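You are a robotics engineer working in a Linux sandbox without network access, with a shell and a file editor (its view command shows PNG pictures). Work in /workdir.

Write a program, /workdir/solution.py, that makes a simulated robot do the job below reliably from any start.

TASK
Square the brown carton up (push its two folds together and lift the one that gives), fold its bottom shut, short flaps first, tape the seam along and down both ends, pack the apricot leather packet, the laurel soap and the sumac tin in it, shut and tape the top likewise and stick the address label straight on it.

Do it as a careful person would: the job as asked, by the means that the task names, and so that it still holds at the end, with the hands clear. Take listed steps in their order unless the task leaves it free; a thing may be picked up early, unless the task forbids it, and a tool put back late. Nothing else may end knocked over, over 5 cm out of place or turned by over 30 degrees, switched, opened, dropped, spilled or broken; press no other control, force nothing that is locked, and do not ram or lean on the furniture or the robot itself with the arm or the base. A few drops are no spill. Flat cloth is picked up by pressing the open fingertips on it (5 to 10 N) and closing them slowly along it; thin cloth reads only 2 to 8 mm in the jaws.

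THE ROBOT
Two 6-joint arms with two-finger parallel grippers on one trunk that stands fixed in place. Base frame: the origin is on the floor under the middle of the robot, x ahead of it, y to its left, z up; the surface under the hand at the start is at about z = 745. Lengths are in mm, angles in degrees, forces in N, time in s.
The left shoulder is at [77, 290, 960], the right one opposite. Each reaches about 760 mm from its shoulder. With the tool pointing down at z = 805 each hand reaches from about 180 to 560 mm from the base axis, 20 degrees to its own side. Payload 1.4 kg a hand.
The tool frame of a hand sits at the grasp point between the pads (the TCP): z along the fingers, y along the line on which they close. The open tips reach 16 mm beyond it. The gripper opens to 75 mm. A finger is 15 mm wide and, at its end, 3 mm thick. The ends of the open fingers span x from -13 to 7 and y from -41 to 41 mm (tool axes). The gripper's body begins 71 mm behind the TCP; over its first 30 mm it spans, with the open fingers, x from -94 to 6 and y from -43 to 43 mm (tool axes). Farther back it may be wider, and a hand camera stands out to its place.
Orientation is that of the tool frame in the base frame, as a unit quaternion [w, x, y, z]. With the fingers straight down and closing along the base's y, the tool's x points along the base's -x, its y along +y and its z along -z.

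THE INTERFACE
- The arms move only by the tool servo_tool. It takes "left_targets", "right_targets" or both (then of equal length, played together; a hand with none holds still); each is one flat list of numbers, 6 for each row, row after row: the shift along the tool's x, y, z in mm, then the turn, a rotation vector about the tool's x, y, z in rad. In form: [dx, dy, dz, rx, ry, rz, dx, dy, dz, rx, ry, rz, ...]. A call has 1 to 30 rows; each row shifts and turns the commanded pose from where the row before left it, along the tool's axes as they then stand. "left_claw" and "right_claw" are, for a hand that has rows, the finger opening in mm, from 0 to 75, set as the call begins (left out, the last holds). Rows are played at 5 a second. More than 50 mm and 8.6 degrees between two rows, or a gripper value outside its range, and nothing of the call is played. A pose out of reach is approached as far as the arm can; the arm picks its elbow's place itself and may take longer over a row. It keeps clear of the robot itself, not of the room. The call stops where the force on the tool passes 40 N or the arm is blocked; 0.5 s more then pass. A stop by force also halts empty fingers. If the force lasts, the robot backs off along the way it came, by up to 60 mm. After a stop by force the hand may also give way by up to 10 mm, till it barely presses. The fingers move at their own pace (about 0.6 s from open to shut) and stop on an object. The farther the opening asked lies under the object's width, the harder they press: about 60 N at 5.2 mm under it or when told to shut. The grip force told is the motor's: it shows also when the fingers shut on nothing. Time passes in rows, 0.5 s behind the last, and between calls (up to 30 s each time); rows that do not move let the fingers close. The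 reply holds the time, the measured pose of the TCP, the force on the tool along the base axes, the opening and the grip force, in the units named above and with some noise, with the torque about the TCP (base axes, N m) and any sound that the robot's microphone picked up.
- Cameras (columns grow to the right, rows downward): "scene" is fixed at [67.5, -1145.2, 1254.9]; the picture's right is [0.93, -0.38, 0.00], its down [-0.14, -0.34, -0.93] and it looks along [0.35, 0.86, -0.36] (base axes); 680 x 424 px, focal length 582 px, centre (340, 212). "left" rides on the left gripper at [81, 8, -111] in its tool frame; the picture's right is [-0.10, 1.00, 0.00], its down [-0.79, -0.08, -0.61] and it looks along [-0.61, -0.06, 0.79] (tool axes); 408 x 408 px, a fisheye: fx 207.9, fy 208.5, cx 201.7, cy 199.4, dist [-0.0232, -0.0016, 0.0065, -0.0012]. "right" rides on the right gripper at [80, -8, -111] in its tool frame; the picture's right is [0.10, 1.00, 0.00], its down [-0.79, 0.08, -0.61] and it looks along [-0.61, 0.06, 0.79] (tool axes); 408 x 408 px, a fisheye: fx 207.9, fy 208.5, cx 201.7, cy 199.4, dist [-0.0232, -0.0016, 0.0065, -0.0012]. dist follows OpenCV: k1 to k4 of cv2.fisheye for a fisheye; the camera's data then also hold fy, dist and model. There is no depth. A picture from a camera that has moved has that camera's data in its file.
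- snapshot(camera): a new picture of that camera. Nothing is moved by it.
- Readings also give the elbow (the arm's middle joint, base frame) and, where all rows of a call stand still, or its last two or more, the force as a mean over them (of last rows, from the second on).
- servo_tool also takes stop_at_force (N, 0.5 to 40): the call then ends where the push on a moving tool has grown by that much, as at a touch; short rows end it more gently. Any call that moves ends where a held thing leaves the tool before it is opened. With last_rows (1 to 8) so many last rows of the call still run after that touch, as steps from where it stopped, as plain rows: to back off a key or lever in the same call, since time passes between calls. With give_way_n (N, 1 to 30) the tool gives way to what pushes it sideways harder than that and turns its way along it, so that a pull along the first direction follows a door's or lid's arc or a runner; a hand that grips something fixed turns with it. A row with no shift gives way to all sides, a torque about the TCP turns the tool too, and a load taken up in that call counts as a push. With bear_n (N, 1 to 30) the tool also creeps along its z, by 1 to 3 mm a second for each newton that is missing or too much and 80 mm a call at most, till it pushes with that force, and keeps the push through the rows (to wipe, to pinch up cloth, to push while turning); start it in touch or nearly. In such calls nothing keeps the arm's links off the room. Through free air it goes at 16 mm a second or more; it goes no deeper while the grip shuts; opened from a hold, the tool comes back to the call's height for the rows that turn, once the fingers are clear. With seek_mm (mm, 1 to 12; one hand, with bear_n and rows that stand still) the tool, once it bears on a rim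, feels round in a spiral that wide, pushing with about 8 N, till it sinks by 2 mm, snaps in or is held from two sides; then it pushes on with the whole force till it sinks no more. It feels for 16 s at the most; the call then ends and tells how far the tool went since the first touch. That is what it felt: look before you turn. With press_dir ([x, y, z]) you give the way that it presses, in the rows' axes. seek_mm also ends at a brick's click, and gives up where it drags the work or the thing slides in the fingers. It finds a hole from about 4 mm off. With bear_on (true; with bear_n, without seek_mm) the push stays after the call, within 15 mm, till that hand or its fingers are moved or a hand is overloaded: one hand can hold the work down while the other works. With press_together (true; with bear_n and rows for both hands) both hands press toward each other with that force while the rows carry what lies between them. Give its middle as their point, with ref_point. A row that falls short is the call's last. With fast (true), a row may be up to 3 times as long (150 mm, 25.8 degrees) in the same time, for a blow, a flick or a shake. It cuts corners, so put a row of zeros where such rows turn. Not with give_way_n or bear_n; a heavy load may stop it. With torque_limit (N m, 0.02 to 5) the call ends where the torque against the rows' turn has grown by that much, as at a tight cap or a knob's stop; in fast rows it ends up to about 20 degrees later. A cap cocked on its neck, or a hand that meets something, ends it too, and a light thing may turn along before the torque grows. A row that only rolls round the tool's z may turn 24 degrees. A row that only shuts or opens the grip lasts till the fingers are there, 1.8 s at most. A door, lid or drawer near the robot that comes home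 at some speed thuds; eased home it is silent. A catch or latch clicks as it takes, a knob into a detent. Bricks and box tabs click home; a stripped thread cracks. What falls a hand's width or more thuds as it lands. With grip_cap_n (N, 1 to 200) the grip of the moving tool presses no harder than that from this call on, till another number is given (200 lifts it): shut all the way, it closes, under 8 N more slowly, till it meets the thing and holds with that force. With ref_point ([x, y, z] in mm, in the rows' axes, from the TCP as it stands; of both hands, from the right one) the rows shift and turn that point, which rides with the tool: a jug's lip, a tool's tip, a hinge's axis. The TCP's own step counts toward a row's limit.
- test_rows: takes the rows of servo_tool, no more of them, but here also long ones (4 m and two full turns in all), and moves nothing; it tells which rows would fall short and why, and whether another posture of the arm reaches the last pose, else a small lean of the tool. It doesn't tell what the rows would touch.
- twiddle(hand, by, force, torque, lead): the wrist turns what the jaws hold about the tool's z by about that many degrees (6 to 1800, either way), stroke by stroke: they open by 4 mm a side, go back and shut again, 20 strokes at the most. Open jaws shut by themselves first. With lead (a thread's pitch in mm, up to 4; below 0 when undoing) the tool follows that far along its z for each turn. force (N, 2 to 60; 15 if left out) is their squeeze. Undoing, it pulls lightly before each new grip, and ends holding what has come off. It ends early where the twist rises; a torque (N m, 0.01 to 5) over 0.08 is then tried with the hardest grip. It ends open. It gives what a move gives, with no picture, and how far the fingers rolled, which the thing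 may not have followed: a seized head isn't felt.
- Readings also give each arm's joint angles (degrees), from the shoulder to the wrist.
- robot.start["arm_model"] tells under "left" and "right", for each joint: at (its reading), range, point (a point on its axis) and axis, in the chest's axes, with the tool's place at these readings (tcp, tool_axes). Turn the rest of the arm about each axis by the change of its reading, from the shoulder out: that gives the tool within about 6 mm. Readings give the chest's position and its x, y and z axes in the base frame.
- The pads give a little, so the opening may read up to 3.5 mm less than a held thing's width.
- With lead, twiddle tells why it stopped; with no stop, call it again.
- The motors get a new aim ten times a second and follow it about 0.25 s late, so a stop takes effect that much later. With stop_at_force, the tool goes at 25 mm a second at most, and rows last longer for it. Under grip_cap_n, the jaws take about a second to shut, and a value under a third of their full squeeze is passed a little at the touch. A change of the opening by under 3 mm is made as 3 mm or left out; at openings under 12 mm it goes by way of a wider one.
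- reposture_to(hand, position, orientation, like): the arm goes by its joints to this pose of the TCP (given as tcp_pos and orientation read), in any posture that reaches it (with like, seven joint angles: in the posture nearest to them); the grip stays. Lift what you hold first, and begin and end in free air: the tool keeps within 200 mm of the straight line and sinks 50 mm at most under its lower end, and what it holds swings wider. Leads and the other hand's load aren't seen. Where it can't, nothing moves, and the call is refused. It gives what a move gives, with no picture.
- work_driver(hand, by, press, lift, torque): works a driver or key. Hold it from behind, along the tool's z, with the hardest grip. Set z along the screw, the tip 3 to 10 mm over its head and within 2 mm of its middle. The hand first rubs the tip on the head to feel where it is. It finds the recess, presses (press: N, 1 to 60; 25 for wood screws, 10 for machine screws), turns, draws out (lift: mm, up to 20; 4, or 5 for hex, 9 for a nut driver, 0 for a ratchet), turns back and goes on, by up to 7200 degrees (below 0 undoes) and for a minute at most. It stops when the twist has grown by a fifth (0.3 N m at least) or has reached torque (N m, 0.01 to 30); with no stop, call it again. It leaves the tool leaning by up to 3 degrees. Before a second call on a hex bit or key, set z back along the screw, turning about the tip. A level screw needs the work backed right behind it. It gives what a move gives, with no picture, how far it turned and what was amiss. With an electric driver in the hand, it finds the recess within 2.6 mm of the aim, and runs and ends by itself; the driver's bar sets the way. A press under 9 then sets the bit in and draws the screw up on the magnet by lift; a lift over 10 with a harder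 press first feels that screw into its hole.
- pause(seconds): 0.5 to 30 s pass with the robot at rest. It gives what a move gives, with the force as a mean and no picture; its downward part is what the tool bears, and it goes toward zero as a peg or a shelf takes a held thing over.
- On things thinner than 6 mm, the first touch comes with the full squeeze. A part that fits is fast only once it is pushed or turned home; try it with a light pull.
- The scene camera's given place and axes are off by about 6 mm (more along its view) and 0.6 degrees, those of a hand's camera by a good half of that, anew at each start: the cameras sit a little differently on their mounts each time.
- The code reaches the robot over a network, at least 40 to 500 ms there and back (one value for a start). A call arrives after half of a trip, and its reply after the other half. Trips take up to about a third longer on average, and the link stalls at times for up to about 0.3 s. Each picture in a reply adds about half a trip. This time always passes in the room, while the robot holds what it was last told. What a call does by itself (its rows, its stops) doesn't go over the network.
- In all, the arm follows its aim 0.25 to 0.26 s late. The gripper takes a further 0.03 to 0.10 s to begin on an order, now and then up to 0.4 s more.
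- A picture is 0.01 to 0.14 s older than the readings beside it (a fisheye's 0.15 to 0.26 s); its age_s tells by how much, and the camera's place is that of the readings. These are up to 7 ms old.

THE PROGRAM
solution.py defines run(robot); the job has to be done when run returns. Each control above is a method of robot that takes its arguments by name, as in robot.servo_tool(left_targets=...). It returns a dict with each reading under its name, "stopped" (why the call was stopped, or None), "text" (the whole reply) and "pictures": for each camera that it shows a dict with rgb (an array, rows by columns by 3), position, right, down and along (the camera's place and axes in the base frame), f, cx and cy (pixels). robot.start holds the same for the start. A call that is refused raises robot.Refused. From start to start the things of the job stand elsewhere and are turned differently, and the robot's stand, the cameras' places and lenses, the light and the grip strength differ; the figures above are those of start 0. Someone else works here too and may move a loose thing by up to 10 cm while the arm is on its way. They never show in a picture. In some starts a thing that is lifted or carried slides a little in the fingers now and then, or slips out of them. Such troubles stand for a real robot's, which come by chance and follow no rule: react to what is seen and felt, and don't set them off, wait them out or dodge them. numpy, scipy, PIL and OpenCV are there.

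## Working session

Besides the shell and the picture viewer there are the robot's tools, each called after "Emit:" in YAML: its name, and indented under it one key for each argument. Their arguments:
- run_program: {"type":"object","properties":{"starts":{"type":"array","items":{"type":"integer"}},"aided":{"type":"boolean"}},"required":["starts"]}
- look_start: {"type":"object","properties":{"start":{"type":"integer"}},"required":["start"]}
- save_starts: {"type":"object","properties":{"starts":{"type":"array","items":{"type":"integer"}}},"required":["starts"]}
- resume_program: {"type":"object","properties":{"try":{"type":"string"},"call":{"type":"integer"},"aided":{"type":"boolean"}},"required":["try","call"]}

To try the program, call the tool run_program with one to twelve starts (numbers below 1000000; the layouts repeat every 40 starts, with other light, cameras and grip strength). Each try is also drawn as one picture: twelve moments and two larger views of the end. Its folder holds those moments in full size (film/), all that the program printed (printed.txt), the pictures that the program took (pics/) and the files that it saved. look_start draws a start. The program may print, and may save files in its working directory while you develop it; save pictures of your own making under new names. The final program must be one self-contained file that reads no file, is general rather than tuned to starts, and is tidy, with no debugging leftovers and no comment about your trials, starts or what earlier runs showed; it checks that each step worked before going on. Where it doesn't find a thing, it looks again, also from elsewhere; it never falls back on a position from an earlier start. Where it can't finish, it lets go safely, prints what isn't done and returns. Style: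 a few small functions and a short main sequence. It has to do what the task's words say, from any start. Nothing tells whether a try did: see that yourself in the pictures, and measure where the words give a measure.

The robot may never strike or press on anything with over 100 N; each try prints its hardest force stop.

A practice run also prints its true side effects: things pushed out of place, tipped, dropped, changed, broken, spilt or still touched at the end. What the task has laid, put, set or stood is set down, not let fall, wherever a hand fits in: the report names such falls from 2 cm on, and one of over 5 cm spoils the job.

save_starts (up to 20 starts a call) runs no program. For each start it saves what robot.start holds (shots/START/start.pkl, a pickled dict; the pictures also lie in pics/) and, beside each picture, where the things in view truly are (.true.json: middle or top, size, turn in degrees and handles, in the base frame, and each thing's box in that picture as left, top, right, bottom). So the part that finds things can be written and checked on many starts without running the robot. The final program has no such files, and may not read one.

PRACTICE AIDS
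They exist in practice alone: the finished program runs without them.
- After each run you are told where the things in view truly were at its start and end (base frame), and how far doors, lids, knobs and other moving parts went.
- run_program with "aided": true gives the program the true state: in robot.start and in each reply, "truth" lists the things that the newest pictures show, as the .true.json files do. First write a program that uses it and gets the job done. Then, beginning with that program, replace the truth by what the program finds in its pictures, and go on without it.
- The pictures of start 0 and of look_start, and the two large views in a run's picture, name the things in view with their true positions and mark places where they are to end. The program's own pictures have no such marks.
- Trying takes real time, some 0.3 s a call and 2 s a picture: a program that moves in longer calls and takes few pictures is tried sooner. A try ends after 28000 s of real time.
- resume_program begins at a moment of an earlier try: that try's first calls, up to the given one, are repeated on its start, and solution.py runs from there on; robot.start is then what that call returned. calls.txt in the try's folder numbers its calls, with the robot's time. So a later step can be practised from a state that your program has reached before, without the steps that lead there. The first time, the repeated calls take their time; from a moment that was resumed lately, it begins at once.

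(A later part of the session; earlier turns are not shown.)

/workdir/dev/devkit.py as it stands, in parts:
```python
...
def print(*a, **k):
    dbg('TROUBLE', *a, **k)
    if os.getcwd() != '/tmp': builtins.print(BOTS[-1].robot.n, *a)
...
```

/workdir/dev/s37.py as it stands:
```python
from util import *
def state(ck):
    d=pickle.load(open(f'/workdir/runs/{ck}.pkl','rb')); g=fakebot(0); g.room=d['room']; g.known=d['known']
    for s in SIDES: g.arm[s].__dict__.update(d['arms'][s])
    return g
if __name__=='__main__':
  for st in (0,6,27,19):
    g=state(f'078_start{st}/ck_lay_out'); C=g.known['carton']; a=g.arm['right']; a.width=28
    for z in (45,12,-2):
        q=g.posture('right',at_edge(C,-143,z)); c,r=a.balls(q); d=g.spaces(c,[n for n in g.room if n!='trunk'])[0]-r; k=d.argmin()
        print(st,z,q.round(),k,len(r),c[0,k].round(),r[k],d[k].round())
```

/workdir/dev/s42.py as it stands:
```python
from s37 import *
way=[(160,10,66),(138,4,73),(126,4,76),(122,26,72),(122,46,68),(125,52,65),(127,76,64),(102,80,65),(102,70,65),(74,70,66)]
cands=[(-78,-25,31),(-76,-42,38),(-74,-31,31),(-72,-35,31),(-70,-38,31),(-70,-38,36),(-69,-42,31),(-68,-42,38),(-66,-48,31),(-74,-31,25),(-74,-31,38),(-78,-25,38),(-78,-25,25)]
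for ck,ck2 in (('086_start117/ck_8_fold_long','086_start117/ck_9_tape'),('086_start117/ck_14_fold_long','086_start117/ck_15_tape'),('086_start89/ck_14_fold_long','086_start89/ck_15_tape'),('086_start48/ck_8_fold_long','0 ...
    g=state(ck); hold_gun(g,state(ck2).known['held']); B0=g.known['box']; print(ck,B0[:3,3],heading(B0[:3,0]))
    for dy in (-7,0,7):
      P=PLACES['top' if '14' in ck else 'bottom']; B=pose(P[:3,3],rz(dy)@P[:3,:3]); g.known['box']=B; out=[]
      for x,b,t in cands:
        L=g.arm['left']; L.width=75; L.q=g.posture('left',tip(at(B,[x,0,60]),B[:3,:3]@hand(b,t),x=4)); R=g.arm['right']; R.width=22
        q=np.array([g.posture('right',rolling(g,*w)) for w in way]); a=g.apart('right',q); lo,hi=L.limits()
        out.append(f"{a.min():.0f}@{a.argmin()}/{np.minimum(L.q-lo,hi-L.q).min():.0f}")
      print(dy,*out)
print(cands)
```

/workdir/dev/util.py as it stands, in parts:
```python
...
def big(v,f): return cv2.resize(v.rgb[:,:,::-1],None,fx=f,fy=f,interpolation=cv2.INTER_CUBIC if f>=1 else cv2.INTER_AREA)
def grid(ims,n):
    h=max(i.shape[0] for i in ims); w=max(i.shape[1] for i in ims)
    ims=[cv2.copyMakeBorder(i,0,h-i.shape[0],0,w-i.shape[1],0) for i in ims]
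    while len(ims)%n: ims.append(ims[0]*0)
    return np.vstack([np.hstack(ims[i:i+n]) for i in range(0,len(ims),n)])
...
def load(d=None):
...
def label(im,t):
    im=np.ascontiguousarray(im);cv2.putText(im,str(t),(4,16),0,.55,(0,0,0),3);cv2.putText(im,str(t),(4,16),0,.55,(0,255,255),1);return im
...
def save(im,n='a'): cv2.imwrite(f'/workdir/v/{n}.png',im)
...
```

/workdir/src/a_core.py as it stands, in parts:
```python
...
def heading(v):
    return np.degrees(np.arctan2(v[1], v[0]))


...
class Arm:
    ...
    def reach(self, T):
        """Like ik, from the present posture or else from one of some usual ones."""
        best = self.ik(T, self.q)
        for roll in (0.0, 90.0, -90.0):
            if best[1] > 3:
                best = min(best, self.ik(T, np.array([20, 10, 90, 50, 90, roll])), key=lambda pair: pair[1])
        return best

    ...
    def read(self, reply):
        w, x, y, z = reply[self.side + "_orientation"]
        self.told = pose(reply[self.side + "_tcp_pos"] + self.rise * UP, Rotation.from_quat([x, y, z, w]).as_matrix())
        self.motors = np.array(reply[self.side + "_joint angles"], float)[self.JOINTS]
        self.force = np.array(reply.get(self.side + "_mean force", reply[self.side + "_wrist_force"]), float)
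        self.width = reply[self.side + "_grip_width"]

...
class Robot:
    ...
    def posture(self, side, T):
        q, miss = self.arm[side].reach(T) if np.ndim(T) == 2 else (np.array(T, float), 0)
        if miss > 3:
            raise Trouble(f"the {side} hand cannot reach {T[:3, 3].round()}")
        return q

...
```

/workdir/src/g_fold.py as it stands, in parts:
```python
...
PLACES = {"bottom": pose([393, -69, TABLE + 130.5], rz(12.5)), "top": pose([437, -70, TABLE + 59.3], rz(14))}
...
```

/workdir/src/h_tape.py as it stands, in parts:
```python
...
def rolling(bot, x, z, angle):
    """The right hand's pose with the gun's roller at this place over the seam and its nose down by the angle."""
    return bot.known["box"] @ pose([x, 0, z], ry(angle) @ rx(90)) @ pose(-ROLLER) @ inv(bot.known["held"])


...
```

```bash
cd /workdir/dev; python3 - <<'E'
s=open('s42.py').read()
s=s.replace("q=np.array([g.posture('right',rolling(g,*w)) for w in way]); a=","qm=[R.reach(rolling(g,*w)) for w in way]; q=np.array([k[0] for k in qm]); miss=max(k[1] for k in qm); a=").replace("print(dy,*out)","print(dy,*out,'miss',round(miss))").replace("(-7,0,7)","(-6,-3,0,3,6)")
open('s42.py','w').write(s)
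E
python3 s42.py; cat ../src/g_fold.py
```

```text
086_start117/ck_8_fold_long [384.4 -77.8 877.3] 12.879149671383056
-6 25@9/38 42@9/56 19@9/41 16@9/43 13@9/44 30@9/52 11@9/45 34@9/56 6@9/46 -1@9/32 43@9/52 48@2/48 4@9/30 miss 0
-3 28@9/36 44@9/55 22@9/39 19@9/41 16@9/42 32@9/50 13@9/44 36@9/55 8@9/45 2@9/31 41@2/50 30@2/46 7@9/28 miss 0
0 14@2/34 39@2/53 23@2/37 22@9/39 18@9/41 35@2/49 16@9/42 38@9/54 10@9/44 5@9/29 23@2/47 12@2/43 10@9/26 miss 0
3 -4@2/31 23@2/52 5@2/35 11@2/37 16@2/39 18@2/47 19@9/41 27@2/52 13@9/43 8@9/27 6@2/45 -5@2/40 2@2/24 miss 0
6 -19@2/29 10@1/50 -9@2/33 -3@2/35 2@2/37 5@2/44 7@2/39 14@2/50 15@9/42 -6@2/25 -6@1/42 -18@1/37 -14@2/22 miss 23
086_start117/ck_14_fold_long [430.9 -66.  802.6] 13.988180102547807
-6 18@9/51 35@9/70 12@9/54 9@9/55 6@9/56 24@9/65 4@9/57 28@9/70 -1@9/58 -8@9/44 37@9/65 42@9/62 -2@9/42 miss 0
-3 21@9/49 37@9/68 15@9/52 11@9/54 8@9/55 26@9/63 6@9/56 30@9/68 1@9/58 -5@9/42 39@9/63 30@2/59 1@9/40 miss 0
0 9@2/47 32@2/67 17@2/50 14@9/52 11@9/53 28@9/62 8@9/55 32@9/67 3@9/56 -2@9/41 17@2/61 6@2/57 5@9/38 miss 0
3 -11@2/44 16@2/65 -1@2/48 5@2/50 10@2/51 12@2/60 11@9/53 20@2/65 5@9/55 2@9/39 -0@2/58 -12@2/54 -5@2/36 miss 4
6 -20@1/41 5@1/63 -10@1/45 -4@1/48 1@1/49 1@1/57 6@1/51 9@1/63 8@9/54 -6@2/37 -12@1/56 -24@1/50 -11@1/34 miss 17
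086_start89/ck_14_fold_long [429.4 -63.5 803.2] 15.392591951368336
-6 22@9/49 39@9/67 16@9/51 12@9/53 9@9/54 27@9/62 7@9/55 31@9/67 3@9/56 -5@9/41 40@9/63 46@9/59 1@9/39 miss 0
-3 25@9/46 40@9/66 18@9/49 15@9/51 12@9/52 29@9/61 9@9/53 33@9/66 4@9/55 -2@9/40 39@2/61 28@2/57 4@9/37 miss 0
0 8@2/44 32@2/64 17@2/47 18@9/49 14@9/50 28@2/59 12@9/52 35@9/64 7@9/54 1@9/38 17@2/58 6@2/54 6@9/35 miss 0
3 -12@2/41 16@2/62 -2@2/45 4@2/47 9@2/49 11@2/57 14@2/50 20@2/62 9@9/52 3@2/36 -1@2/56 -13@2/51 -5@2/33 miss 4
6 -19@1/39 4@1/60 -9@1/43 -3@1/45 2@1/47 1@1/55 7@1/49 9@1/60 12@9/51 -9@2/34 -12@1/53 -24@1/48 -11@2/31 miss 15
086_start48/ck_8_fold_long [387.1 -74.7 876.9] 13.315323044845526
-6 23@9/38 38@9/56 16@9/41 13@9/42 9@9/43 27@9/51 7@9/44 31@9/56 2@9/46 -4@9/32 40@9/51 47@9/47 2@9/29 miss 0
-3 26@9/36 40@9/54 19@9/39 15@9/41 12@9/42 29@9/50 10@9/43 33@9/54 4@9/45 -1@9/30 40@2/49 29@2/45 5@9/28 miss 0
0 13@2/33 38@2/53 22@2/37 19@9/39 15@9/40 32@9/48 12@9/42 35@9/53 7@9/44 3@9/28 22@2/47 11@2/42 8@9/26 miss 0
3 -6@2/31 21@2/51 4@2/35 10@2/37 15@2/38 16@2/46 15@9/40 25@2/51 9@9/42 6@9/26 5@2/44 -7@2/39 1@2/23 miss 0
6 -19@2/28 9@1/49 -9@2/32 -4@2/35 1@2/36 5@1/44 6@2/38 14@1/49 12@9/41 -8@2/24 -8@1/42 -19@1/36 -15@2/21 miss 44
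[(-78, -25, 31), (-76, -42, 38), (-74, -31, 31), (-72, -35, 31), (-70, -38, 31), (-70, -38, 36), (-69, -42, 31), (-68, -42, 38), (-66, -48, 31), (-74, -31, 25), (-74, -31, 38), (-78, -25, 38), (-78, -25, 25)]


# ---------------------------------------------------------------- standing the carton up and folding its flaps

# Where the carton stands while its bottom is shut, and from then on.
PLACES = {"bottom": pose([393, -69, TABLE + 130.5], rz(12.5)), "top": pose([437, -70, TABLE + 59.3], rz(14))}


def pinch(F, skew, depth, along=0.0, camera=-1):
    """The pose of a hand that holds the flap F from above; its camera is on this side, its tips lean the other way."""
    z = ry(camera * skew) @ -UP
    return F @ tip([along, -BOARD / 2, depth], axes(z, [camera, 0, 0]))


def note_box(bot, B, upper, lower=None, corner=None):
    known = bot.known
    known.update(box=B, upper=np.array(upper, float), lower=known["lower"] if lower is None else lower,
                 corner=known["corner"] if corner is None else corner)
    bot.room["carton"] = panels(B, known["upper"], known["lower"], known["corner"])


def box_state(bot):
    return [bot.known[key] for key in ("box", "upper", "lower", "corner")]


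def doubt(bot):
    """Remembers the carton's present state as one that it may still be in after the next move."""
    B, upper, lower, corner = box_state(bot)
    bot.known["maybe"].append((B, upper.copy(), lower, corner))


def see_box(bot, bend=6, favour=0.01):
    """Measures where the carton stands, how square it is and how its upper flaps stand; returns the pictures.

    Of the states that it may be in, the one that fits best is taken, with a favour for the one that is expected.
    If none fits well, it is sought round about.
    """
    def measure(B, upper, lower, corner):
        def state(x):
            return moved(B, x), upper + x[5:] * (list(upper) != SHUT), lower, corner + x[4]

        x, quality = fit(views, lambda x: faces(*state(x)), (8, 8, 4, 2, 4, *[bend] * 4))
        return quality, state(x)

    views = look_round(bot, at(bot.known["box"], [0, 0, 50]))
    states = [box_state(bot), *bot.known["maybe"]]
    found = [measure(*state) for state in states]
    if max(quality for quality, _ in found) < 0.39 + 0.03 * bot.tries:
        found += [measure(search(views, B, faces(np.eye(4), *shape))[0], *shape) for B, *shape in states]
    qualities = [quality + favour * (k % len(states) == 0) for k, (quality, _) in enumerate(found)]
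    dbg("box", np.round(qualities, 3).tolist())
    if max(qualities) < 0.31:
        raise Trouble("the carton is not to be seen")
    note_box(bot, *found[np.argmax(qualities)][1])
    bot.known["maybe"] = []
    return views


def stand_up(bot):
    """Takes the carton by its bent flap and stands it on its top flaps, bottom up."""
    def holding(B, sag=0):
        return pinch(flap(B, "left", bent - sag, corner), 38, 38)

    if "box" not in bot.known:
        note_box(bot, tube(bot.known["carton"], bot.known["corner"]), (0, 0, bot.known["bent"], 0), (0, 0, 0, 0))
    (start, (_, _, bent, _), _, corner), end = box_state(bot), PLACES["bottom"]
    if start[2, 2] > 0.5:
        return
    bot.meet(back(holding(start), 70), REST, (50, None))
    bot.move(left=holding(start), speed=60)
    if bot.grip("left", 0, 6, grip_cap_n=30) < 1.5:
        raise Trouble("the bent flap is not between the fingers")
    bot.arm["left"].carry("carton", 0.8, at(inv(holding(start)), start[:3, 3]))
    doubt(bot)
    note_box(bot, end, bot.known["upper"])
    way, turns = [], [heading(B[:3, 0]) for B in (start, end)]
    for s in np.linspace(0, 1, 9):
        B = pose(blend(start, end, s)[:3, 3] + np.sin(np.pi * s) * np.array([-40, 60, 0]),
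                 rz(turns[0] + s ** 1.5 * (turns[1] - turns[0])) @ rx(90 - 90 * s))
        B[2, 3] = TABLE + 30 + np.abs(B[2, :3]) @ [114, 79, 131]
        way.append(holding(B, 4 * s))
    bot.move(left=way, speed=100, spin=25, hold=3)
    bot.move(left=shifted(holding(end, 2), 3 * UP), speed=30)
    bot.arm["left"].carry()
    bot.move(left=shifted(holding(end), 2 * UP), hold=2)
    bot.grip("left", 40, grip_cap_n=200)
    bot.move(left=back(holding(end), 60))
    see_box(bot)
    if bot.known["box"][2, 2] < 0.5:
        raise Trouble("the carton does not stand")


def hold_flap(bot, name, skew, camera, along=0, outward=0):
    """Pinches an upper flap with the left hand, and bends it outward by this angle at least."""
    B, upper, _, corner = box_state(bot)
    angle = upper[WALLS.index(name)]
    grip = pinch(flap(B, name, min(angle, -outward) if outward else angle, corner), skew, 41, along, camera)
    if bot.arm["left"].thing != name:
        let_go(bot, "left")
        bot.meet(back(grip, 60), REST, (40, None))
        bot.move(left=grip, speed=60)
        if bot.grip("left", 0, 5) < 1.5:
            raise Trouble(f"the {name} flap is not between the fingers")
        bot.arm["left"].carry(name)


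def let_go(bot, side, width=34, away=60):
    """Opens a hand that holds something, and draws it back."""
    arm = bot.arm[side]
    if arm.thing:
        arm.carry()
        bot.move(**{side: arm.goal, side + "_push": 0 * UP})
        bot.grip(side, max(width, min(arm.width + 16, 75)), grip_cap_n=200)
        bot.move(**{side: back(arm.goal, away)})


def centre_box(bot):
    """Slides the standing carton back to its working place by a long flap, if it has strayed from there."""
    B, upper, lower, _ = box_state(bot)
    place = PLACES["top" if lower[0] > 45 else "bottom"]
    far, askew = gap(B, shifted(place, (B - place)[2, 3] * UP))
    if (far > 25 or askew > 7) and list(upper) != SHUT:
        dbg("centre", B[:3, 3], heading(B[:3, 0]))
        hold_flap(bot, *(("left", 20, -1) if upper[2] < 15 else ("right", 20, 1)))
        to = pose([*place[:2, 3], B[2, 3]], place[:3, :3])
        bot.move(left=to @ inv(B) @ bot.arm["left"].goal, speed=30, spin=10, hold=3)
        note_box(bot, to, upper)
        let_go(bot, "left")
        see_box(bot)


def error(arm):
    """How far the point where the hand pushes lies from where it is meant to be."""
    return at(arm.true(), arm.contact) - at(arm.goal, arm.contact)


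def bend(bot, side, name, turns, play=0):
    """Pushes a flap inward while the other hand holds the carton, keeps it there till it has set, and lets it back.

    The turns are the hand's bearing, tilt and roll at the start, half way and at the end. A short flap is pushed with
    shut fingers and folded far enough to spring back to level; a long one is pushed with one finger's pad.
    """
    def touch(angle):
        R = B[:3, :3] @ hand(*(np.interp(angle, [0, to / 2, to], values) for values in zip(*turns)))
        slack = play * np.clip((100 - angle) / 20, -1, 1) * np.clip(angle / 15, 0, 1) * B[:3, 0]
        return shifted(touching(flap(B, name, angle, corner), R, 56, 9 * short, finger, opening), give + slack)

    def press(angle, aside=0):
        """Tells by how many degrees the flap lags, and by how far the finger has slid toward the flap's edge."""
        F = flap(B, name, angle - np.clip(lag, 0, 20), corner)
        force = np.interp(angle - start, [0, 22, 90, 155], [0, 4.6, 4.6, 3.6]) * (1 if short else 1.5)
        inward = np.interp(angle, [-10, 15, 50], [0, 1.5 if short else 3, 0])
        push = F[:3, :3] @ [aside, -force - more, outward - inward]
        if holder.thing:
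            holder.contact = at(inv(holder.goal), at(touch(angle), pusher.contact))
        bot.move(**{side: touch(angle), side + "_push": push, other(side): holder.goal,
                    other(side) + "_push": -push * [0.8, 0.8, 0]}, speed=45)
        moved_by = error(holder) * [1, 1, 0] - give
        give[:] += 0.7 * moved_by
        give[:] *= 14 / max(np.linalg.norm(give), 14)
        _, behind, beyond = (error(pusher) - moved_by) @ flap(B, name, angle, corner)[:3, :3]
        dbg(f"{angle:.0f}:{behind:.0f}/{beyond:.0f}", end=" ")
        if abs(beyond) > 32 or np.linalg.norm(moved_by) > 24:
            raise Trouble(f"the finger has slid off the {name} flap")
        return behind, beyond

    (B, upper, _, corner), k, give = box_state(bot), WALLS.index(name), np.zeros(3)
    pusher, holder, start = bot.arm[side], bot.arm[other(side)], upper[k]
    short, to, opening, finger = (True, 166 - 8 * k, 0, 0) if k < 2 else (False, 90, 50, 1 if side == "left" else -1)
    doubt(bot)
    pusher.carry(contact=(-1, finger * opening / 2, 14))
    bot.go(side, back(touch(start - 10), 35), opening)
    bot.move(**{side: touch(start - 10)}, speed=60)
    angle, lag, more, outward, asides = start - 5, 0, 0, 0, itertools.cycle((2.5, -2.5, 4, -4))
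    for _ in range(26):
        last, angle = angle, min(to, angle + 15 - np.clip(lag - 3, 0, 15))
        lag, slid = press(angle, next(asides) if angle < last + 6 and angle < to else 0)
        if angle > 20 and abs(lag) < 12:
            upper[k] = max(upper[k], 0.6 * angle)
        more = np.clip(more + 0.1 * lag, 0 if angle < 100 else -1.5, 4)
        outward = np.clip(outward - 0.1 * slid * (angle > 35), -2.5, 2.5)
        if last == to and abs(lag) < 12:
            break
    else:
        raise Trouble(f"the {name} flap does not fold")
    bot.robot.pause(seconds=25)
    upper[k] = 0.6 * to
    note_box(bot, B, upper)
    way = [touch(angle) for angle in np.linspace(to, 0.6 * to - 12, 5)]
    bot.move(**{side: way[1], other(side): holder.goal}, left_push=0 * UP, right_push=0 * UP, speed=60)
    bot.move(**{side: way[2:] + [shifted(way[-1], 25 * UP)]}, speed=80)
    pusher.carry()
    snap(bot, "free")


def fold_short(bot):
    """Folds the two short flaps in, and looks that they stay down."""
    centre_box(bot)
    if bot.known["upper"][0] < 80:
        hold_flap(bot, "near", 46, 1, 12)
        bend(bot, "right", "far", [(8, 48, -4), (13, 19, 0), (0, 30, 0)])
    if bot.known["upper"][1] < 80:
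        hold_flap(bot, "left", 20, -1, 65, 8)
        bend(bot, "right", "near", [(43, 19, -43), (27, 22, -27), (51, 13, -51)], play=4)
    let_go(bot, "left")
    see_box(bot, bend=10)
    if bot.known["upper"][:2].min() < 80:
        raise Trouble("a short flap still stands up")


def backstop(B):
    """The right hand's pose with its fingertips against the carton's right wall."""
    return tip(at(B, [0, -84, 43]), B[:3, :3] @ hand(90, 46))


def fold_long(bot):
    """Folds the two long flaps over the short ones; they spring back half way."""
    centre_box(bot)
    if bot.known["upper"][3] < 40:
        hold_flap(bot, "left", 20, -1, 65)
        bend(bot, "right", "right", [(55, 40, -52)] * 3)
        let_go(bot, "left")
    if bot.known["upper"][2] < 40:
        B = bot.known["box"]
        clear = shifted(backstop(B), -25 * B[:3, 1])
        bot.arm["right"].carry(contact=(-6, 0, 14))
        bot.go("right", clear, 70)
        bot.move(right=backstop(B), speed=50)
        bend(bot, "left", "left", [(-55, 40, 52)] * 3)
        bot.move(right=clear)
        bot.arm["right"].carry()
    see_box(bot, bend=10)
    if bot.known["upper"][2:].min() < 40:
        raise Trouble("a long flap still stands up")
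```

```bash
cd /workdir/dev; cat > s58.py <<'E'
from s37 import *
for name,key in (('ck_8_fold_long','bottom'),('ck_14_fold_long','top')):
    rows=[]
    for f in sorted(glob.glob(f'/workdir/runs/08[3-6]_*/{name}.pkl')):
        B=pickle.load(open(f,'rb'))['known']['box']; rows.append([*(B[:2,3]-PLACES[key][:2,3]),heading(B[:3,0])-heading(PLACES[key][:3,0])])
    rows=np.array(rows); print(key,len(rows),rows.mean(0),rows.std(0),rows.min(0),rows.max(0)); print(np.sort(rows[:,2]))
E
python3 s58.py; cd ..; for s in 115 48; do grep -n -B14 -A6 "has met" runs/086_start$s/dev.txt | cut -c1-230; done
```

```text
bottom 19 [-6.  -5.3  0.2] [3.  4.5 0.5] [-11.  -13.8  -1. ] [-0.3  2.6  0.8]
[-1.  -0.6 -0.5 -0.3 -0.1 -0.1 -0.   0.1  0.2  0.3  0.4  0.4  0.4  0.5  0.5  0.8  0.8  0.8  0.8]
top 18 [-6.1  4.9  0.9] [2.8 2.8 0.7] [-10.9  -1.4  -0.5] [-1.2 10.1  2. ]
[-0.5 -0.   0.3  0.3  0.5  0.5  0.6  0.6  0.6  0.9  1.2  1.3  1.3  1.4  1.6  1.8  1.9  2. ]
7-47 rim l [ 379.  368. 1005.] e[-1. -0.  1.] a0 P[ 0.1  0.1 -0.4] w0 r [ 537. -157.  766.] e[ 0.  1. -0.] a0 P[-0.4 -0.1 -0.2] w5
8-      soap[ 579 -357  766]y93t0 c tin[ 479 -357  763]y89t0 e gun[ 518 -228  779]y179t0 illar[ 696 -313  634]y-90t0
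9-50 slid l [ 379.  368. 1005.] e[-1.  0.  2.] a0 P[ 0.1  0.1 -0.5] w0 r [ 496. -224.  767.] e[-1. -1.  1.] a0 P[-1.2 -2.4 -0.3] w5
10-      soap[ 547 -422  766]y95t0 c tin[ 447 -425  763]y91t0 e gun[ 481 -295  779]y-179t0
11-52 slid l [ 379.  368. 1005.] e[-1.  0.  2.] a0 P[ 0.1  0.1 -0.5] w0 r [ 496. -224.  766.] e[-2. -1.  1.] a0 P[-1.1 -2.4 -0.3] w5
12-gun tray [ 463.4 -346.   742.5] -180.0 0.64
13-checkpoint 1_make_room at call 59
14-59  l [ 379.  368. 1005.] e[-1.  0.  2.] a0 P[ 0.1  0.  -0.6] w0 r [ 416. -338.  938.] e[ 0. -0.  3.] a0 P[ 0.5  0.4 -1.9] w20
15-     Rt-0 eeder[570 548 787]y-50t0
16-gun [ 429.9 -310.4  750.8] -180.0 1.35 0.57
17-73 turned l [ 380.  368. 1006.] e[-0.  0.  3.] a0 P[ 0.3 -0.1 -0.9] w0 r [ 331. -418.  832.] e[-2.  0. -2.] a0 P[-0.1  1.4  1.3] w22
18-     e gun[ 369 -267  829]y-79t1
19-gun [ 370.4 -305.8  751.5] -80.0 1.43 0.62
20-  call 88 STOP stopped in row 1 (right hand): the force on the tool passed its limit at 40 N (the readings are from after the stop); the commanded pose is now the measured one
21:TROUBLE rack_gun: a hand has met something
22-['rack_gun', 'shift_gun', 'grip_gun', 'grip', 'move', 'play', '<genexpr>', '_spy_send', 'send']
23-89 trouble l [ 379.  368. 1006.] e[0. 0. 0.] a0 P[0. 0. 0.] w0 r [ 337. -223.  784.] e[0. 0. 0.] a0 P[0. 0. 0.] w23
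24-     e gun[ 377 -273  779]y-81t0
25-gun [ 376.2 -312.1  751.6] -82.0 1.44 0.62
26-  call 108 STOP stopped in row 1 (right hand): the force on the tool passed its limit at 40 N (the readings are from after the stop); the commanded pose is now the measured one
27:TROUBLE rack_gun: a hand has met something
28-['rack_gun', 'shift_gun', 'grip_gun', 'grip', 'move', 'play', '<genexpr>', '_spy_send', 'send']
29-109 trouble l [ 379.  368. 1001.] e[0. 0. 0.] a0 P[0. 0. 0.] w0 r [ 348. -230.  785.] e[0. 0. 0.] a0 P[0. 0. 0.] w23
30-     e gun[ 385 -280  779]y-84t0
31-gun [ 382.3 -320.2  751. ] -85.0 1.47 0.6
32-129 turned l [ 379.  367. 1003.] e[-1. -0. -1.] a0 P[ 0.3  0.3 -0.1] w0 r [ 575. -363.  831.] e[-2.  2. -3.] a1 P[-1.6 -0.1  2.1] w22
33-     e gun[ 465 -310  824]y1t2
1-{'carton': [1.3, 0.47], 'soap': [1.13, 0.61], 'tin': [1.06, 0.55], 'packet': [1.17, 0.56], 'label': [1.14, 0.55], 'gun': [1.08, 0.47]}
2-edge -608 160
3-checkpoint 0_survey at call 36
4-36  l [381.  84. 952.] e[0. 0. 0.] a0 P[-0.   0.   0.2] w75 r [ 457. -150.  977.] e[0. 0. 0.] a0 P[-0.  -0.1  0.4] w75
5-      soap[ 475 -489  766]y117t0 B178 Bb0 Bt0 C[397   2 747]y-77t0 Fb0 Ft0 L2 Lb0 Lt0 acket[429 305 760]y84t0 c tin[ 383 -529  763]y113t0 eeder[259 322 787]y84t0 label[291 319 825]y84t0
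6-roomy [428.4  67.1] -77.0 20 now -69
7-checkpoint 1_make_room at call 40
8-40  l [ 382.  367. 1003.] e[ 1. -1.  1.] a0 P[ 0.2  0.1 -1.2] w0 r [ 380. -368. 1000.] e[ 0.  1. -2.] a0 P[-0.4 -0.   1.2] w0
9-     e gun[ 367 -395  779]y-157t0
10-gun [ 344.8 -414.6  751.7] -157.0 1.33 0.61
11-53 turned l [ 382.  368. 1004.] e[ 2. -0.  2.] a0 P[ 0.3  0.2 -1.6] w0 r [ 299. -525.  833.] e[ 1. -1. -1.] a0 P[-0.3  2.2  1.8] w22
12-     R2 Rb-0 Rt-0 e gun[ 315 -382  835]y-80t1
13-gun [ 340.4 -413.3  749.1] -77.0 1.48 0.5
14-  call 68 STOP stopped in row 1 (right hand): the force on the tool passed its limit at 45 N (the readings are from after the stop); the commanded pose is now the measured one
15:TROUBLE rack_gun: a hand has met something
16-['rack_gun', 'shift_gun', 'grip_gun', 'grip', 'move', 'play', '<genexpr>', '_spy_send', 'send']
17-69 trouble l [ 381.  368. 1004.] e[0. 0. 0.] a0 P[0. 0. 0.] w0 r [ 297. -339.  790.] e[0. 0. 0.] a0 P[0. 0. 0.] w30
18-     e gun[ 318 -389  779]y-79t0
19-gun [ 342.7 -420.   752.1] -79.0 1.44 0.61
20-91 turned l [381. 368. 999.] e[ 0.  0. -2.] a0 P[-0.3 -0.   1. ] w0 r [ 527. -423.  833.] e[-1. -0. -1.] a0 P[0.1 0.1 0.1] w22
21-     e gun[ 385 -379  815]y-1t1
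```

```bash
cd /workdir; sed -n 95,190p src/c_vision.py; cat src/d_survey.py; cat src/m_main.py
```

```text
    moves = ((uv[1:] - uv[0]) * across).sum(-1).T * 10
    step = np.maximum(np.linalg.norm(moves * spread, axis=1) / 7, 0.4)[:, None]
    if not seen.any():
        return np.zeros((0, 41)), moves
    line = uv[0, :, None] + (step * np.arange(-21, 22))[..., None] * across[:, None]
    logs = np.log(view.rgb.astype(np.float32) + 25)
    cut = sum(cv2.remap(logs, (line + k * along[:, None]).astype(np.float32), None, cv2.INTER_LINEAR)
              for k in (-2, -1, 0, 1, 2)) / 5
    change = cut[:, 2:] - cut[:, :-2]
    strength = np.linalg.norm(change - 0.5 * change.mean(-1, keepdims=True), axis=-1)
    return strength / (strength.max(1, keepdims=True) + 0.025), moves / step


def fit(views, model, spread):
    """The numbers, from zero within about their spread, that lay the model on the pictures' edges, and how well."""
    rng, spread = np.random.default_rng(0), np.array(spread, float)
    x = np.zeros(len(spread))
    for scale in (1, 0.5, 0.22, 0.1, 0.04):
        parts = model(x)
        points = np.array([outline(model(x + d))[0] for d in np.vstack([0 * x, 0.1 * np.eye(len(x))])])
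        ways = outline(parts)[1]
        profiles, moves = map(np.vstack, zip(*[edge_profiles(v, parts, points, ways, scale * spread) for v in views]))
        if len(profiles) < 8:
            return x, 0.0
        pick = rng.permutation(len(profiles))[:900]
        profiles, moves, rows = profiles[pick], moves[pick], np.arange(len(pick))
        mean, cover = 0 * x, np.diag((1.3 * scale * spread) ** 2)
        for _ in range(10):
            tries = rng.multivariate_normal(mean, cover, 500)
            where = np.clip(20 + tries @ moves.T, 0, 39.99)
            cell, part = where.astype(int), where % 1
            score = (profiles[rows, cell] * (1 - part) + profiles[rows, cell + 1] * part).mean(1)
            best = np.argsort(0.004 * (((x + tries) / spread) ** 2).sum(1) - score)[:40]
            mean, cover = tries[best].mean(0), 0.8 * np.cov(tries[best].T) + 0.2 * cover
        x = x + mean
    return x, score[best].mean()


def moved(T, x):
    """T shifted by x[0], x[1] and x[3] along the base's axes and turned by x[2] about the vertical."""
    return pose(T[:3, 3] + [x[0], x[1], x[3]], rz(x[2]) @ T[:3, :3])


def locate(views, T, parts, spread=(8, 8, 5, 3)):
    """Refines the pose of a rigid thing that stands level."""
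    x, quality = fit(views, lambda x: [(moved(T, x) @ P, half) for P, half in parts], spread)
    return moved(T, x), quality


def search(views, T, parts):
    """Like locate, for a thing that may stand a hand's width from where it is expected."""
    ring = [(far, angle) for far, step in ((0, 360), (55, 60), (105, 36)) for angle in range(0, 360, step)]
    found = [locate(views, shifted(T, rz(angle) @ [far, 0, 0]), parts, (22, 22, 9, 2)) for far, angle in ring]
    return max(found, key=lambda pair: pair[1])


def lying(x, y, top, *size):
    """A block or a disc (diameter, height) with its top at this height."""
    return block(pose([x, y, top - size[-1] / 2]), *size)


# Each thing has its origin on the table: the level and pattern to spot it by, the turns to try, and its parts.
THINGS = {
    "carton": (8, [("card", 2.6, 75, 0, 370, 262), ("card", -1.6, 75, 0, 430, 322)], range(-135, -44, 4),
               [lying(75, 0, 11, 370, 262, 0), *[lying(40, v, 11, 0, 70, 0) for v in (-95, 95)]]),
    "soap": (37, [("green", 1.5, 0, 0, 58, 46), ("green", -0.5, 0, 0, 80, 70)], range(0, 180, 10),
             [lying(0, 0, 37, 58, 46, 32)]),
    "tin": (31, [("red", 1.5, 0, 0, 54, 0), ("red", -1.2, 0, 0, 90, 0), ("white", 0.7, 0, 0, 20, 0),
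                 ("white", -0.7, 0, 0, 90, 0)], [0], [lying(0, 0, 31, 54, 26)]),
    "packet": (25, [("orange", 1.8, 0, 0, 110, 50), ("orange", -1.5, 0, 0, 140, 80), ("white", 0.6, 0, 0, 44, 22),
                    ("white", -0.6, 0, 0, 140, 80)], range(0, 180, 6), [lying(0, 0, 25, 110, 50, 20)]),
    "label": (80, [("white", 1, 0, 0, 62, 100), ("white", -0.6, 0, 0, 110, 150), ("black", 0.7, 0, 37, 120, 110)],
              range(0, 360, 6), [lying(0, 0, 80, 62, 100, 0), lying(0, 37, 79.5, 120, 110, 75)]),
    "gun": (50, [("red", 0.7, 0, 0, 70, 0), ("orange", 0.6, 0, 0, 104, 0), ("red", 0.5, -122, -27.5, 125, 24)],
            range(0, 360, 5), [lying(0, 0, 59, 72, 2), lying(0, 0, 59, 104, 50), lying(103, -59, 60, 23, 50),
                               lying(-123, -27.5, 49, 125, 22, 34)]),
}
STAND = [("white", 1, 25, 0, 50, 340), ("white", -1, -25, 0, 50, 340)]
# For each tray: the hand on its side, the things on it, its middle in the frame of the first of them, and its size.
TRAYS = {"gun tray": ("right", ("gun", "soap", "tin"), (-35, 34, 0), (340, 250)),
         "label tray": ("left", ("label", "packet"), (0, -44, 0), (180, 300))}
PARTS = {name: thing[3] for name, thing in THINGS.items()}
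PARTS.update({name: [lying(0, 0, 12, *tray[3], 12)] for name, tray in TRAYS.items()})


def find(views, name, **where):
    """Where a thing is, and how sure the colours and the edges are of it."""
    z, patches, yaws, parts = THINGS[name]
    score, T = spot(views, TABLE + z, patches, yaws, **where)
    T, quality = locate(views, T, parts)
    return T, score, quality


def learn_tint(arm, views):
    plan = plan_view([v for v in views if v.arm is arm], pose(TABLE * UP), range(260, 620, 10), range(-300, 400, 10))
    arm.tint = arm.tint + np.median(plan.reshape(-1, 3), axis=0)


# ---------------------------------------------------------------- looking

ITEMS = ("packet", "soap", "tin")
SURVEY = [[0, 9, 99, 72, 90, 0], [2, 33, 68, 78, 90, 80], [10, 23, 91, 58, 125, 32], [5, 0, 112, 26, 135, 80],
          [20, -3, 117, 14, 105, 11], [-8, 12, 104, 44, 90, -20], [38, 22, 88, 58, 97, 38], [36, 14, 96, 52, 80, -55],
          [25, 8, 98, 42, 50, -80], [10, 22, 84, 73, 90, -95], [14, 3, 119, 46, 52, -12], [30, 30, 72, 66, 112, -20]]


def note(bot, name, T):
    """Remembers where a thing lies on the table and keeps the arms off it."""
    bot.known[name] = T = pose([*T[:2, 3], TABLE], T[:3, :3])
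    parts = [block(P, *(2 * half[[0, 0, 1]] if len(half) == 2 else 2 * half)) for P, half in PARTS[name]]
    if name == "gun":
        parts.append(block(pose([65, -25, 34], rz(-40)), 100, 40, 52))
    bot.room[name] = [(T @ P, half) for P, half in parts]
    return T


def peek(bot, side, target, distance=270, rolls=(0, 40, -40, 80, -80)):
    """Takes a picture of a place from as steeply above as the hand can get."""
    def ways():
        inward = (0, -45, 45) if side == "left" else (0, 45, -45)
        for aside, far, tilt, roll in itertools.product(inward, (1, 1.25, 1.5), (0, 15, 30, 45), rolls):
            R = hand(bot.arm[side].bearing(target) + aside, tilt, roll)
            yield [pose(target - R @ (far * distance * unit([-0.26, 0, 0.96]) + [81, 0, -111]), R)]

    bot.go(side, bot.choose(side, ways(), enough=30, least=15)[0], hold=2)
    return bot.look(side)


def look_round(bot, target):
    """Takes two pictures of a place with each hand."""
    views = []
    for side in SIDES:
        if bot.apart(side, bot.arm[side].q)[0] < 120:
            bot.go(other(side), REST)
        views += [peek(bot, side, target, 330, rolls) for rolls in ((70, 50), (-70, -50))]
    return views


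def see(bot, side, name):
    """Finds a thing where it was last seen, or else from farther off and round about that place."""
    last, parts = bot.known[name], PARTS[name]
    aim = last[:3, 3] + [max((outline(parts)[0] @ last[0, :3]).max() - 110, 0), 0, 0]
    for far, by in ((260, (0, 0, 0)), (340, (-70, 0, 0)), (340, (0, 150, 0)), (340, (0, -150, 0))):
        try:
            views = [peek(bot, side, aim + by, far, rolls) for rolls in ((40, 20, 0), (-40, -20, 0))]
        except Trouble:
            continue
        T, score, quality = find(views, name, near=last[:2, 3], reach=(far, far))
        if gap(last, T)[0] < 15:
            T, quality = max((T, quality), locate(views, last, parts), key=lambda pair: pair[1])
        dbg(name, T[:3, 3], heading(T[:3, 0]).round(), round(score, 2), round(quality, 2))
        if score > 0.75 and quality > 0.45:
            return note(bot, name, T)
    raise Trouble(f"the {name} is not to be seen")


def survey(bot):
    """Looks over the table from many postures, calibrates the arms on these views and finds the things."""
    views, aside = [], np.array([-6, 0, 0, 0, 0, 8]) * bot.tries
    for k in range(len(SURVEY)):
        bot.swing(left=SURVEY[k - 4] + aside, right=SURVEY[k] + aside, hold=2)
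        views += [bot.look(side) for side in SIDES]
    if calibrate(list(bot.arm.values()), views) < 300:
        raise Trouble("the cameras' pictures do not agree")
    for arm in bot.arm.values():
        learn_tint(arm, views)
    found = {name: find(views, name) for name in THINGS}
    dbg({name: np.round(f[1:], 2).tolist() for name, f in found.items()})
    for name, (_, score, _) in found.items():
        if score < 0.4:
            raise Trouble(f"the {name} is not to be seen")
    level = np.median([T[2, 3] for T, _, _ in found.values()])
    for arm in bot.arm.values():
        arm.lift(TABLE - level)
    for view in views:
        view.place()
    for name, (T, _, _) in found.items():
        note(bot, name, T)
    survey_room(bot, views)


def survey_room(bot, views):
    """Notes the trays, the stand with the instructions, and from the table's corner the wall and the counter."""
    for name, (_, things, middle, _) in TRAYS.items():
        note(bot, name, locate(views, bot.known[things[0]] @ pose(middle), PARTS[name], (5, 5, 2, 3))[0])
    stand = spot(views, TABLE + 15, STAND, range(-36, 37, 6), near=(690, 0), reach=(170, 450))[1]
    bot.room["stand"] = [block(stand @ pose([0, 0, 0], ry(12)) @ pose([70, 0, 150]), 160, 440, 330)]
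    xs, ys = np.arange(100, 700, 4), np.arange(-900, 1000, 4)
    wood = colours(plan_view(views, pose(TABLE * UP), xs, ys))["wood"]
    edge = bot.known["edge"] = ys[np.convolve(wood[xs > 330].mean(0), np.ones(1090 // 4), "valid").argmax()]
    front = xs[np.cumsum(0.4 - wood[:, abs(ys - edge - 220) < 200].mean(1)).argmax()]
    bot.room["wall"] = [block(pose([400, edge + 1090 + 145, 1000]), 1600, 200, 1200),
                        block(pose([front - 400, edge - 95 - 400, 870 - 400]), 800, 800, 800)]
    dbg("edge", edge, front)


# ---------------------------------------------------------------- the job

STEPS = {
    "looking over the table": (survey, make_room, rack_gun),
    "squaring the carton up": (hook_flap, lift_wall, push_folds, stand_up),
    "folding its bottom shut": (fold_short, fold_long),
    "taping its bottom": (tape,),
    "turning it over": (lay_on_end, set_upright),
    "packing it": (pack,),
    "folding its top shut": (fold_short, fold_long),
    "taping its top": (tape,),
    "sticking the label on": (stick_label,),
}
TIDYING = {
    "clearing the trays' places": (put_gun, push_carton_aside),
    "putting the tape gun back": (return_gun,),
    "putting the trays back": (return_trays,),
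}


def free_hand(bot, side):
    """Stops pushing, puts down what the hand holds (but for the label) and draws the hand back."""
    arm = bot.arm[side]
    bot.move(**{side: arm.true(), side + "_push": 0 * UP}, stop_at_force=40)
    if arm.thing == "gun":
        roller = at(arm.goal, arm.contact)
        out = shifted(arm.goal, 15 * unit(roller - bot.known.get("box", arm.goal)[:3, 3]))
        bot.move(right=[out, shifted(out, np.clip(TABLE + 270 - roller[2], 0, 150) * UP)], stop_at_force=40)
        return put_gun(bot)
    if arm.thing != "label":
        if arm.weight:
            bot.move(**{side: shifted(arm.goal, (TABLE + 20 - arm.goal[2, 3]) * UP)}, speed=25, stop_at_force=8)
        if arm.thing or 1.5 < arm.width < 30:
            bot.grip(side, min(arm.width + 20, 75), grip_cap_n=200)
        arm.carry()
    ways = ([shifted(back(arm.goal, out), up * UP)] for out, up in ((70, 0), (50, 50), (0, 70), (30, 0)))
    bot.move(**{side: bot.choose(side, ways, least=-30)}, speed=50, stop_at_force=25)


def retreat(bot):
    for action in (free_hand, lambda bot, side: bot.go(side, REST)):
        for side in SIDES[::-1]:
            with contextlib.suppress(Trouble, bot.robot.Refused):
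                action(bot, side)


def persist(bot, action):
    """Does one action, which checks its own result; after a failure, looks at the carton anew and tries again."""
    for bot.tries in range(4):
        try:
            if bot.tries and "corner" in bot.known:
                see_box(bot, bend=10) if "box" in bot.known else see_tube(bot)
            action(bot)
            return True
        except (Trouble, bot.robot.Refused) as trouble:
            print(f"{action.__name__}: {trouble}")
            dbg([f.name for f in traceback.extract_tb(trouble.__traceback__)][1:])
            snap(bot, "trouble")
            retreat(bot)
    return False


def run(robot):
    bot, missing = Robot(robot), []
    for name, actions in STEPS.items():
        if missing or not all(persist(bot, action) for action in actions):
            missing.append(name)
    missing += [name for name, actions in TIDYING.items() if not all(persist(bot, action) for action in actions)]
    retreat(bot)
    print("Not done: " + "; ".join(missing) if missing else "Done.")
```

```bash
cd /workdir/dev; python3 - <<'E'
from util import *
V,_,_=load('086_start115'); ims=[]
for v in V:
    if 73<=v.n<=130 and (v.arm is None or v.n in (81,82,83,100,101,102)):
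        print(v.n,v.name,getattr(v,'tag',''))
        ims.append(label(big(v,1.3)[150:520,200:730] if v.arm is None else big(v,1)[:370],f"{v.n} {getattr(v,'tag','')}"))
save(grid(ims,3))
E
```

```text
73 scene turned
82 right 
89 scene trouble
100 right 
109 scene trouble
129 scene turned
```

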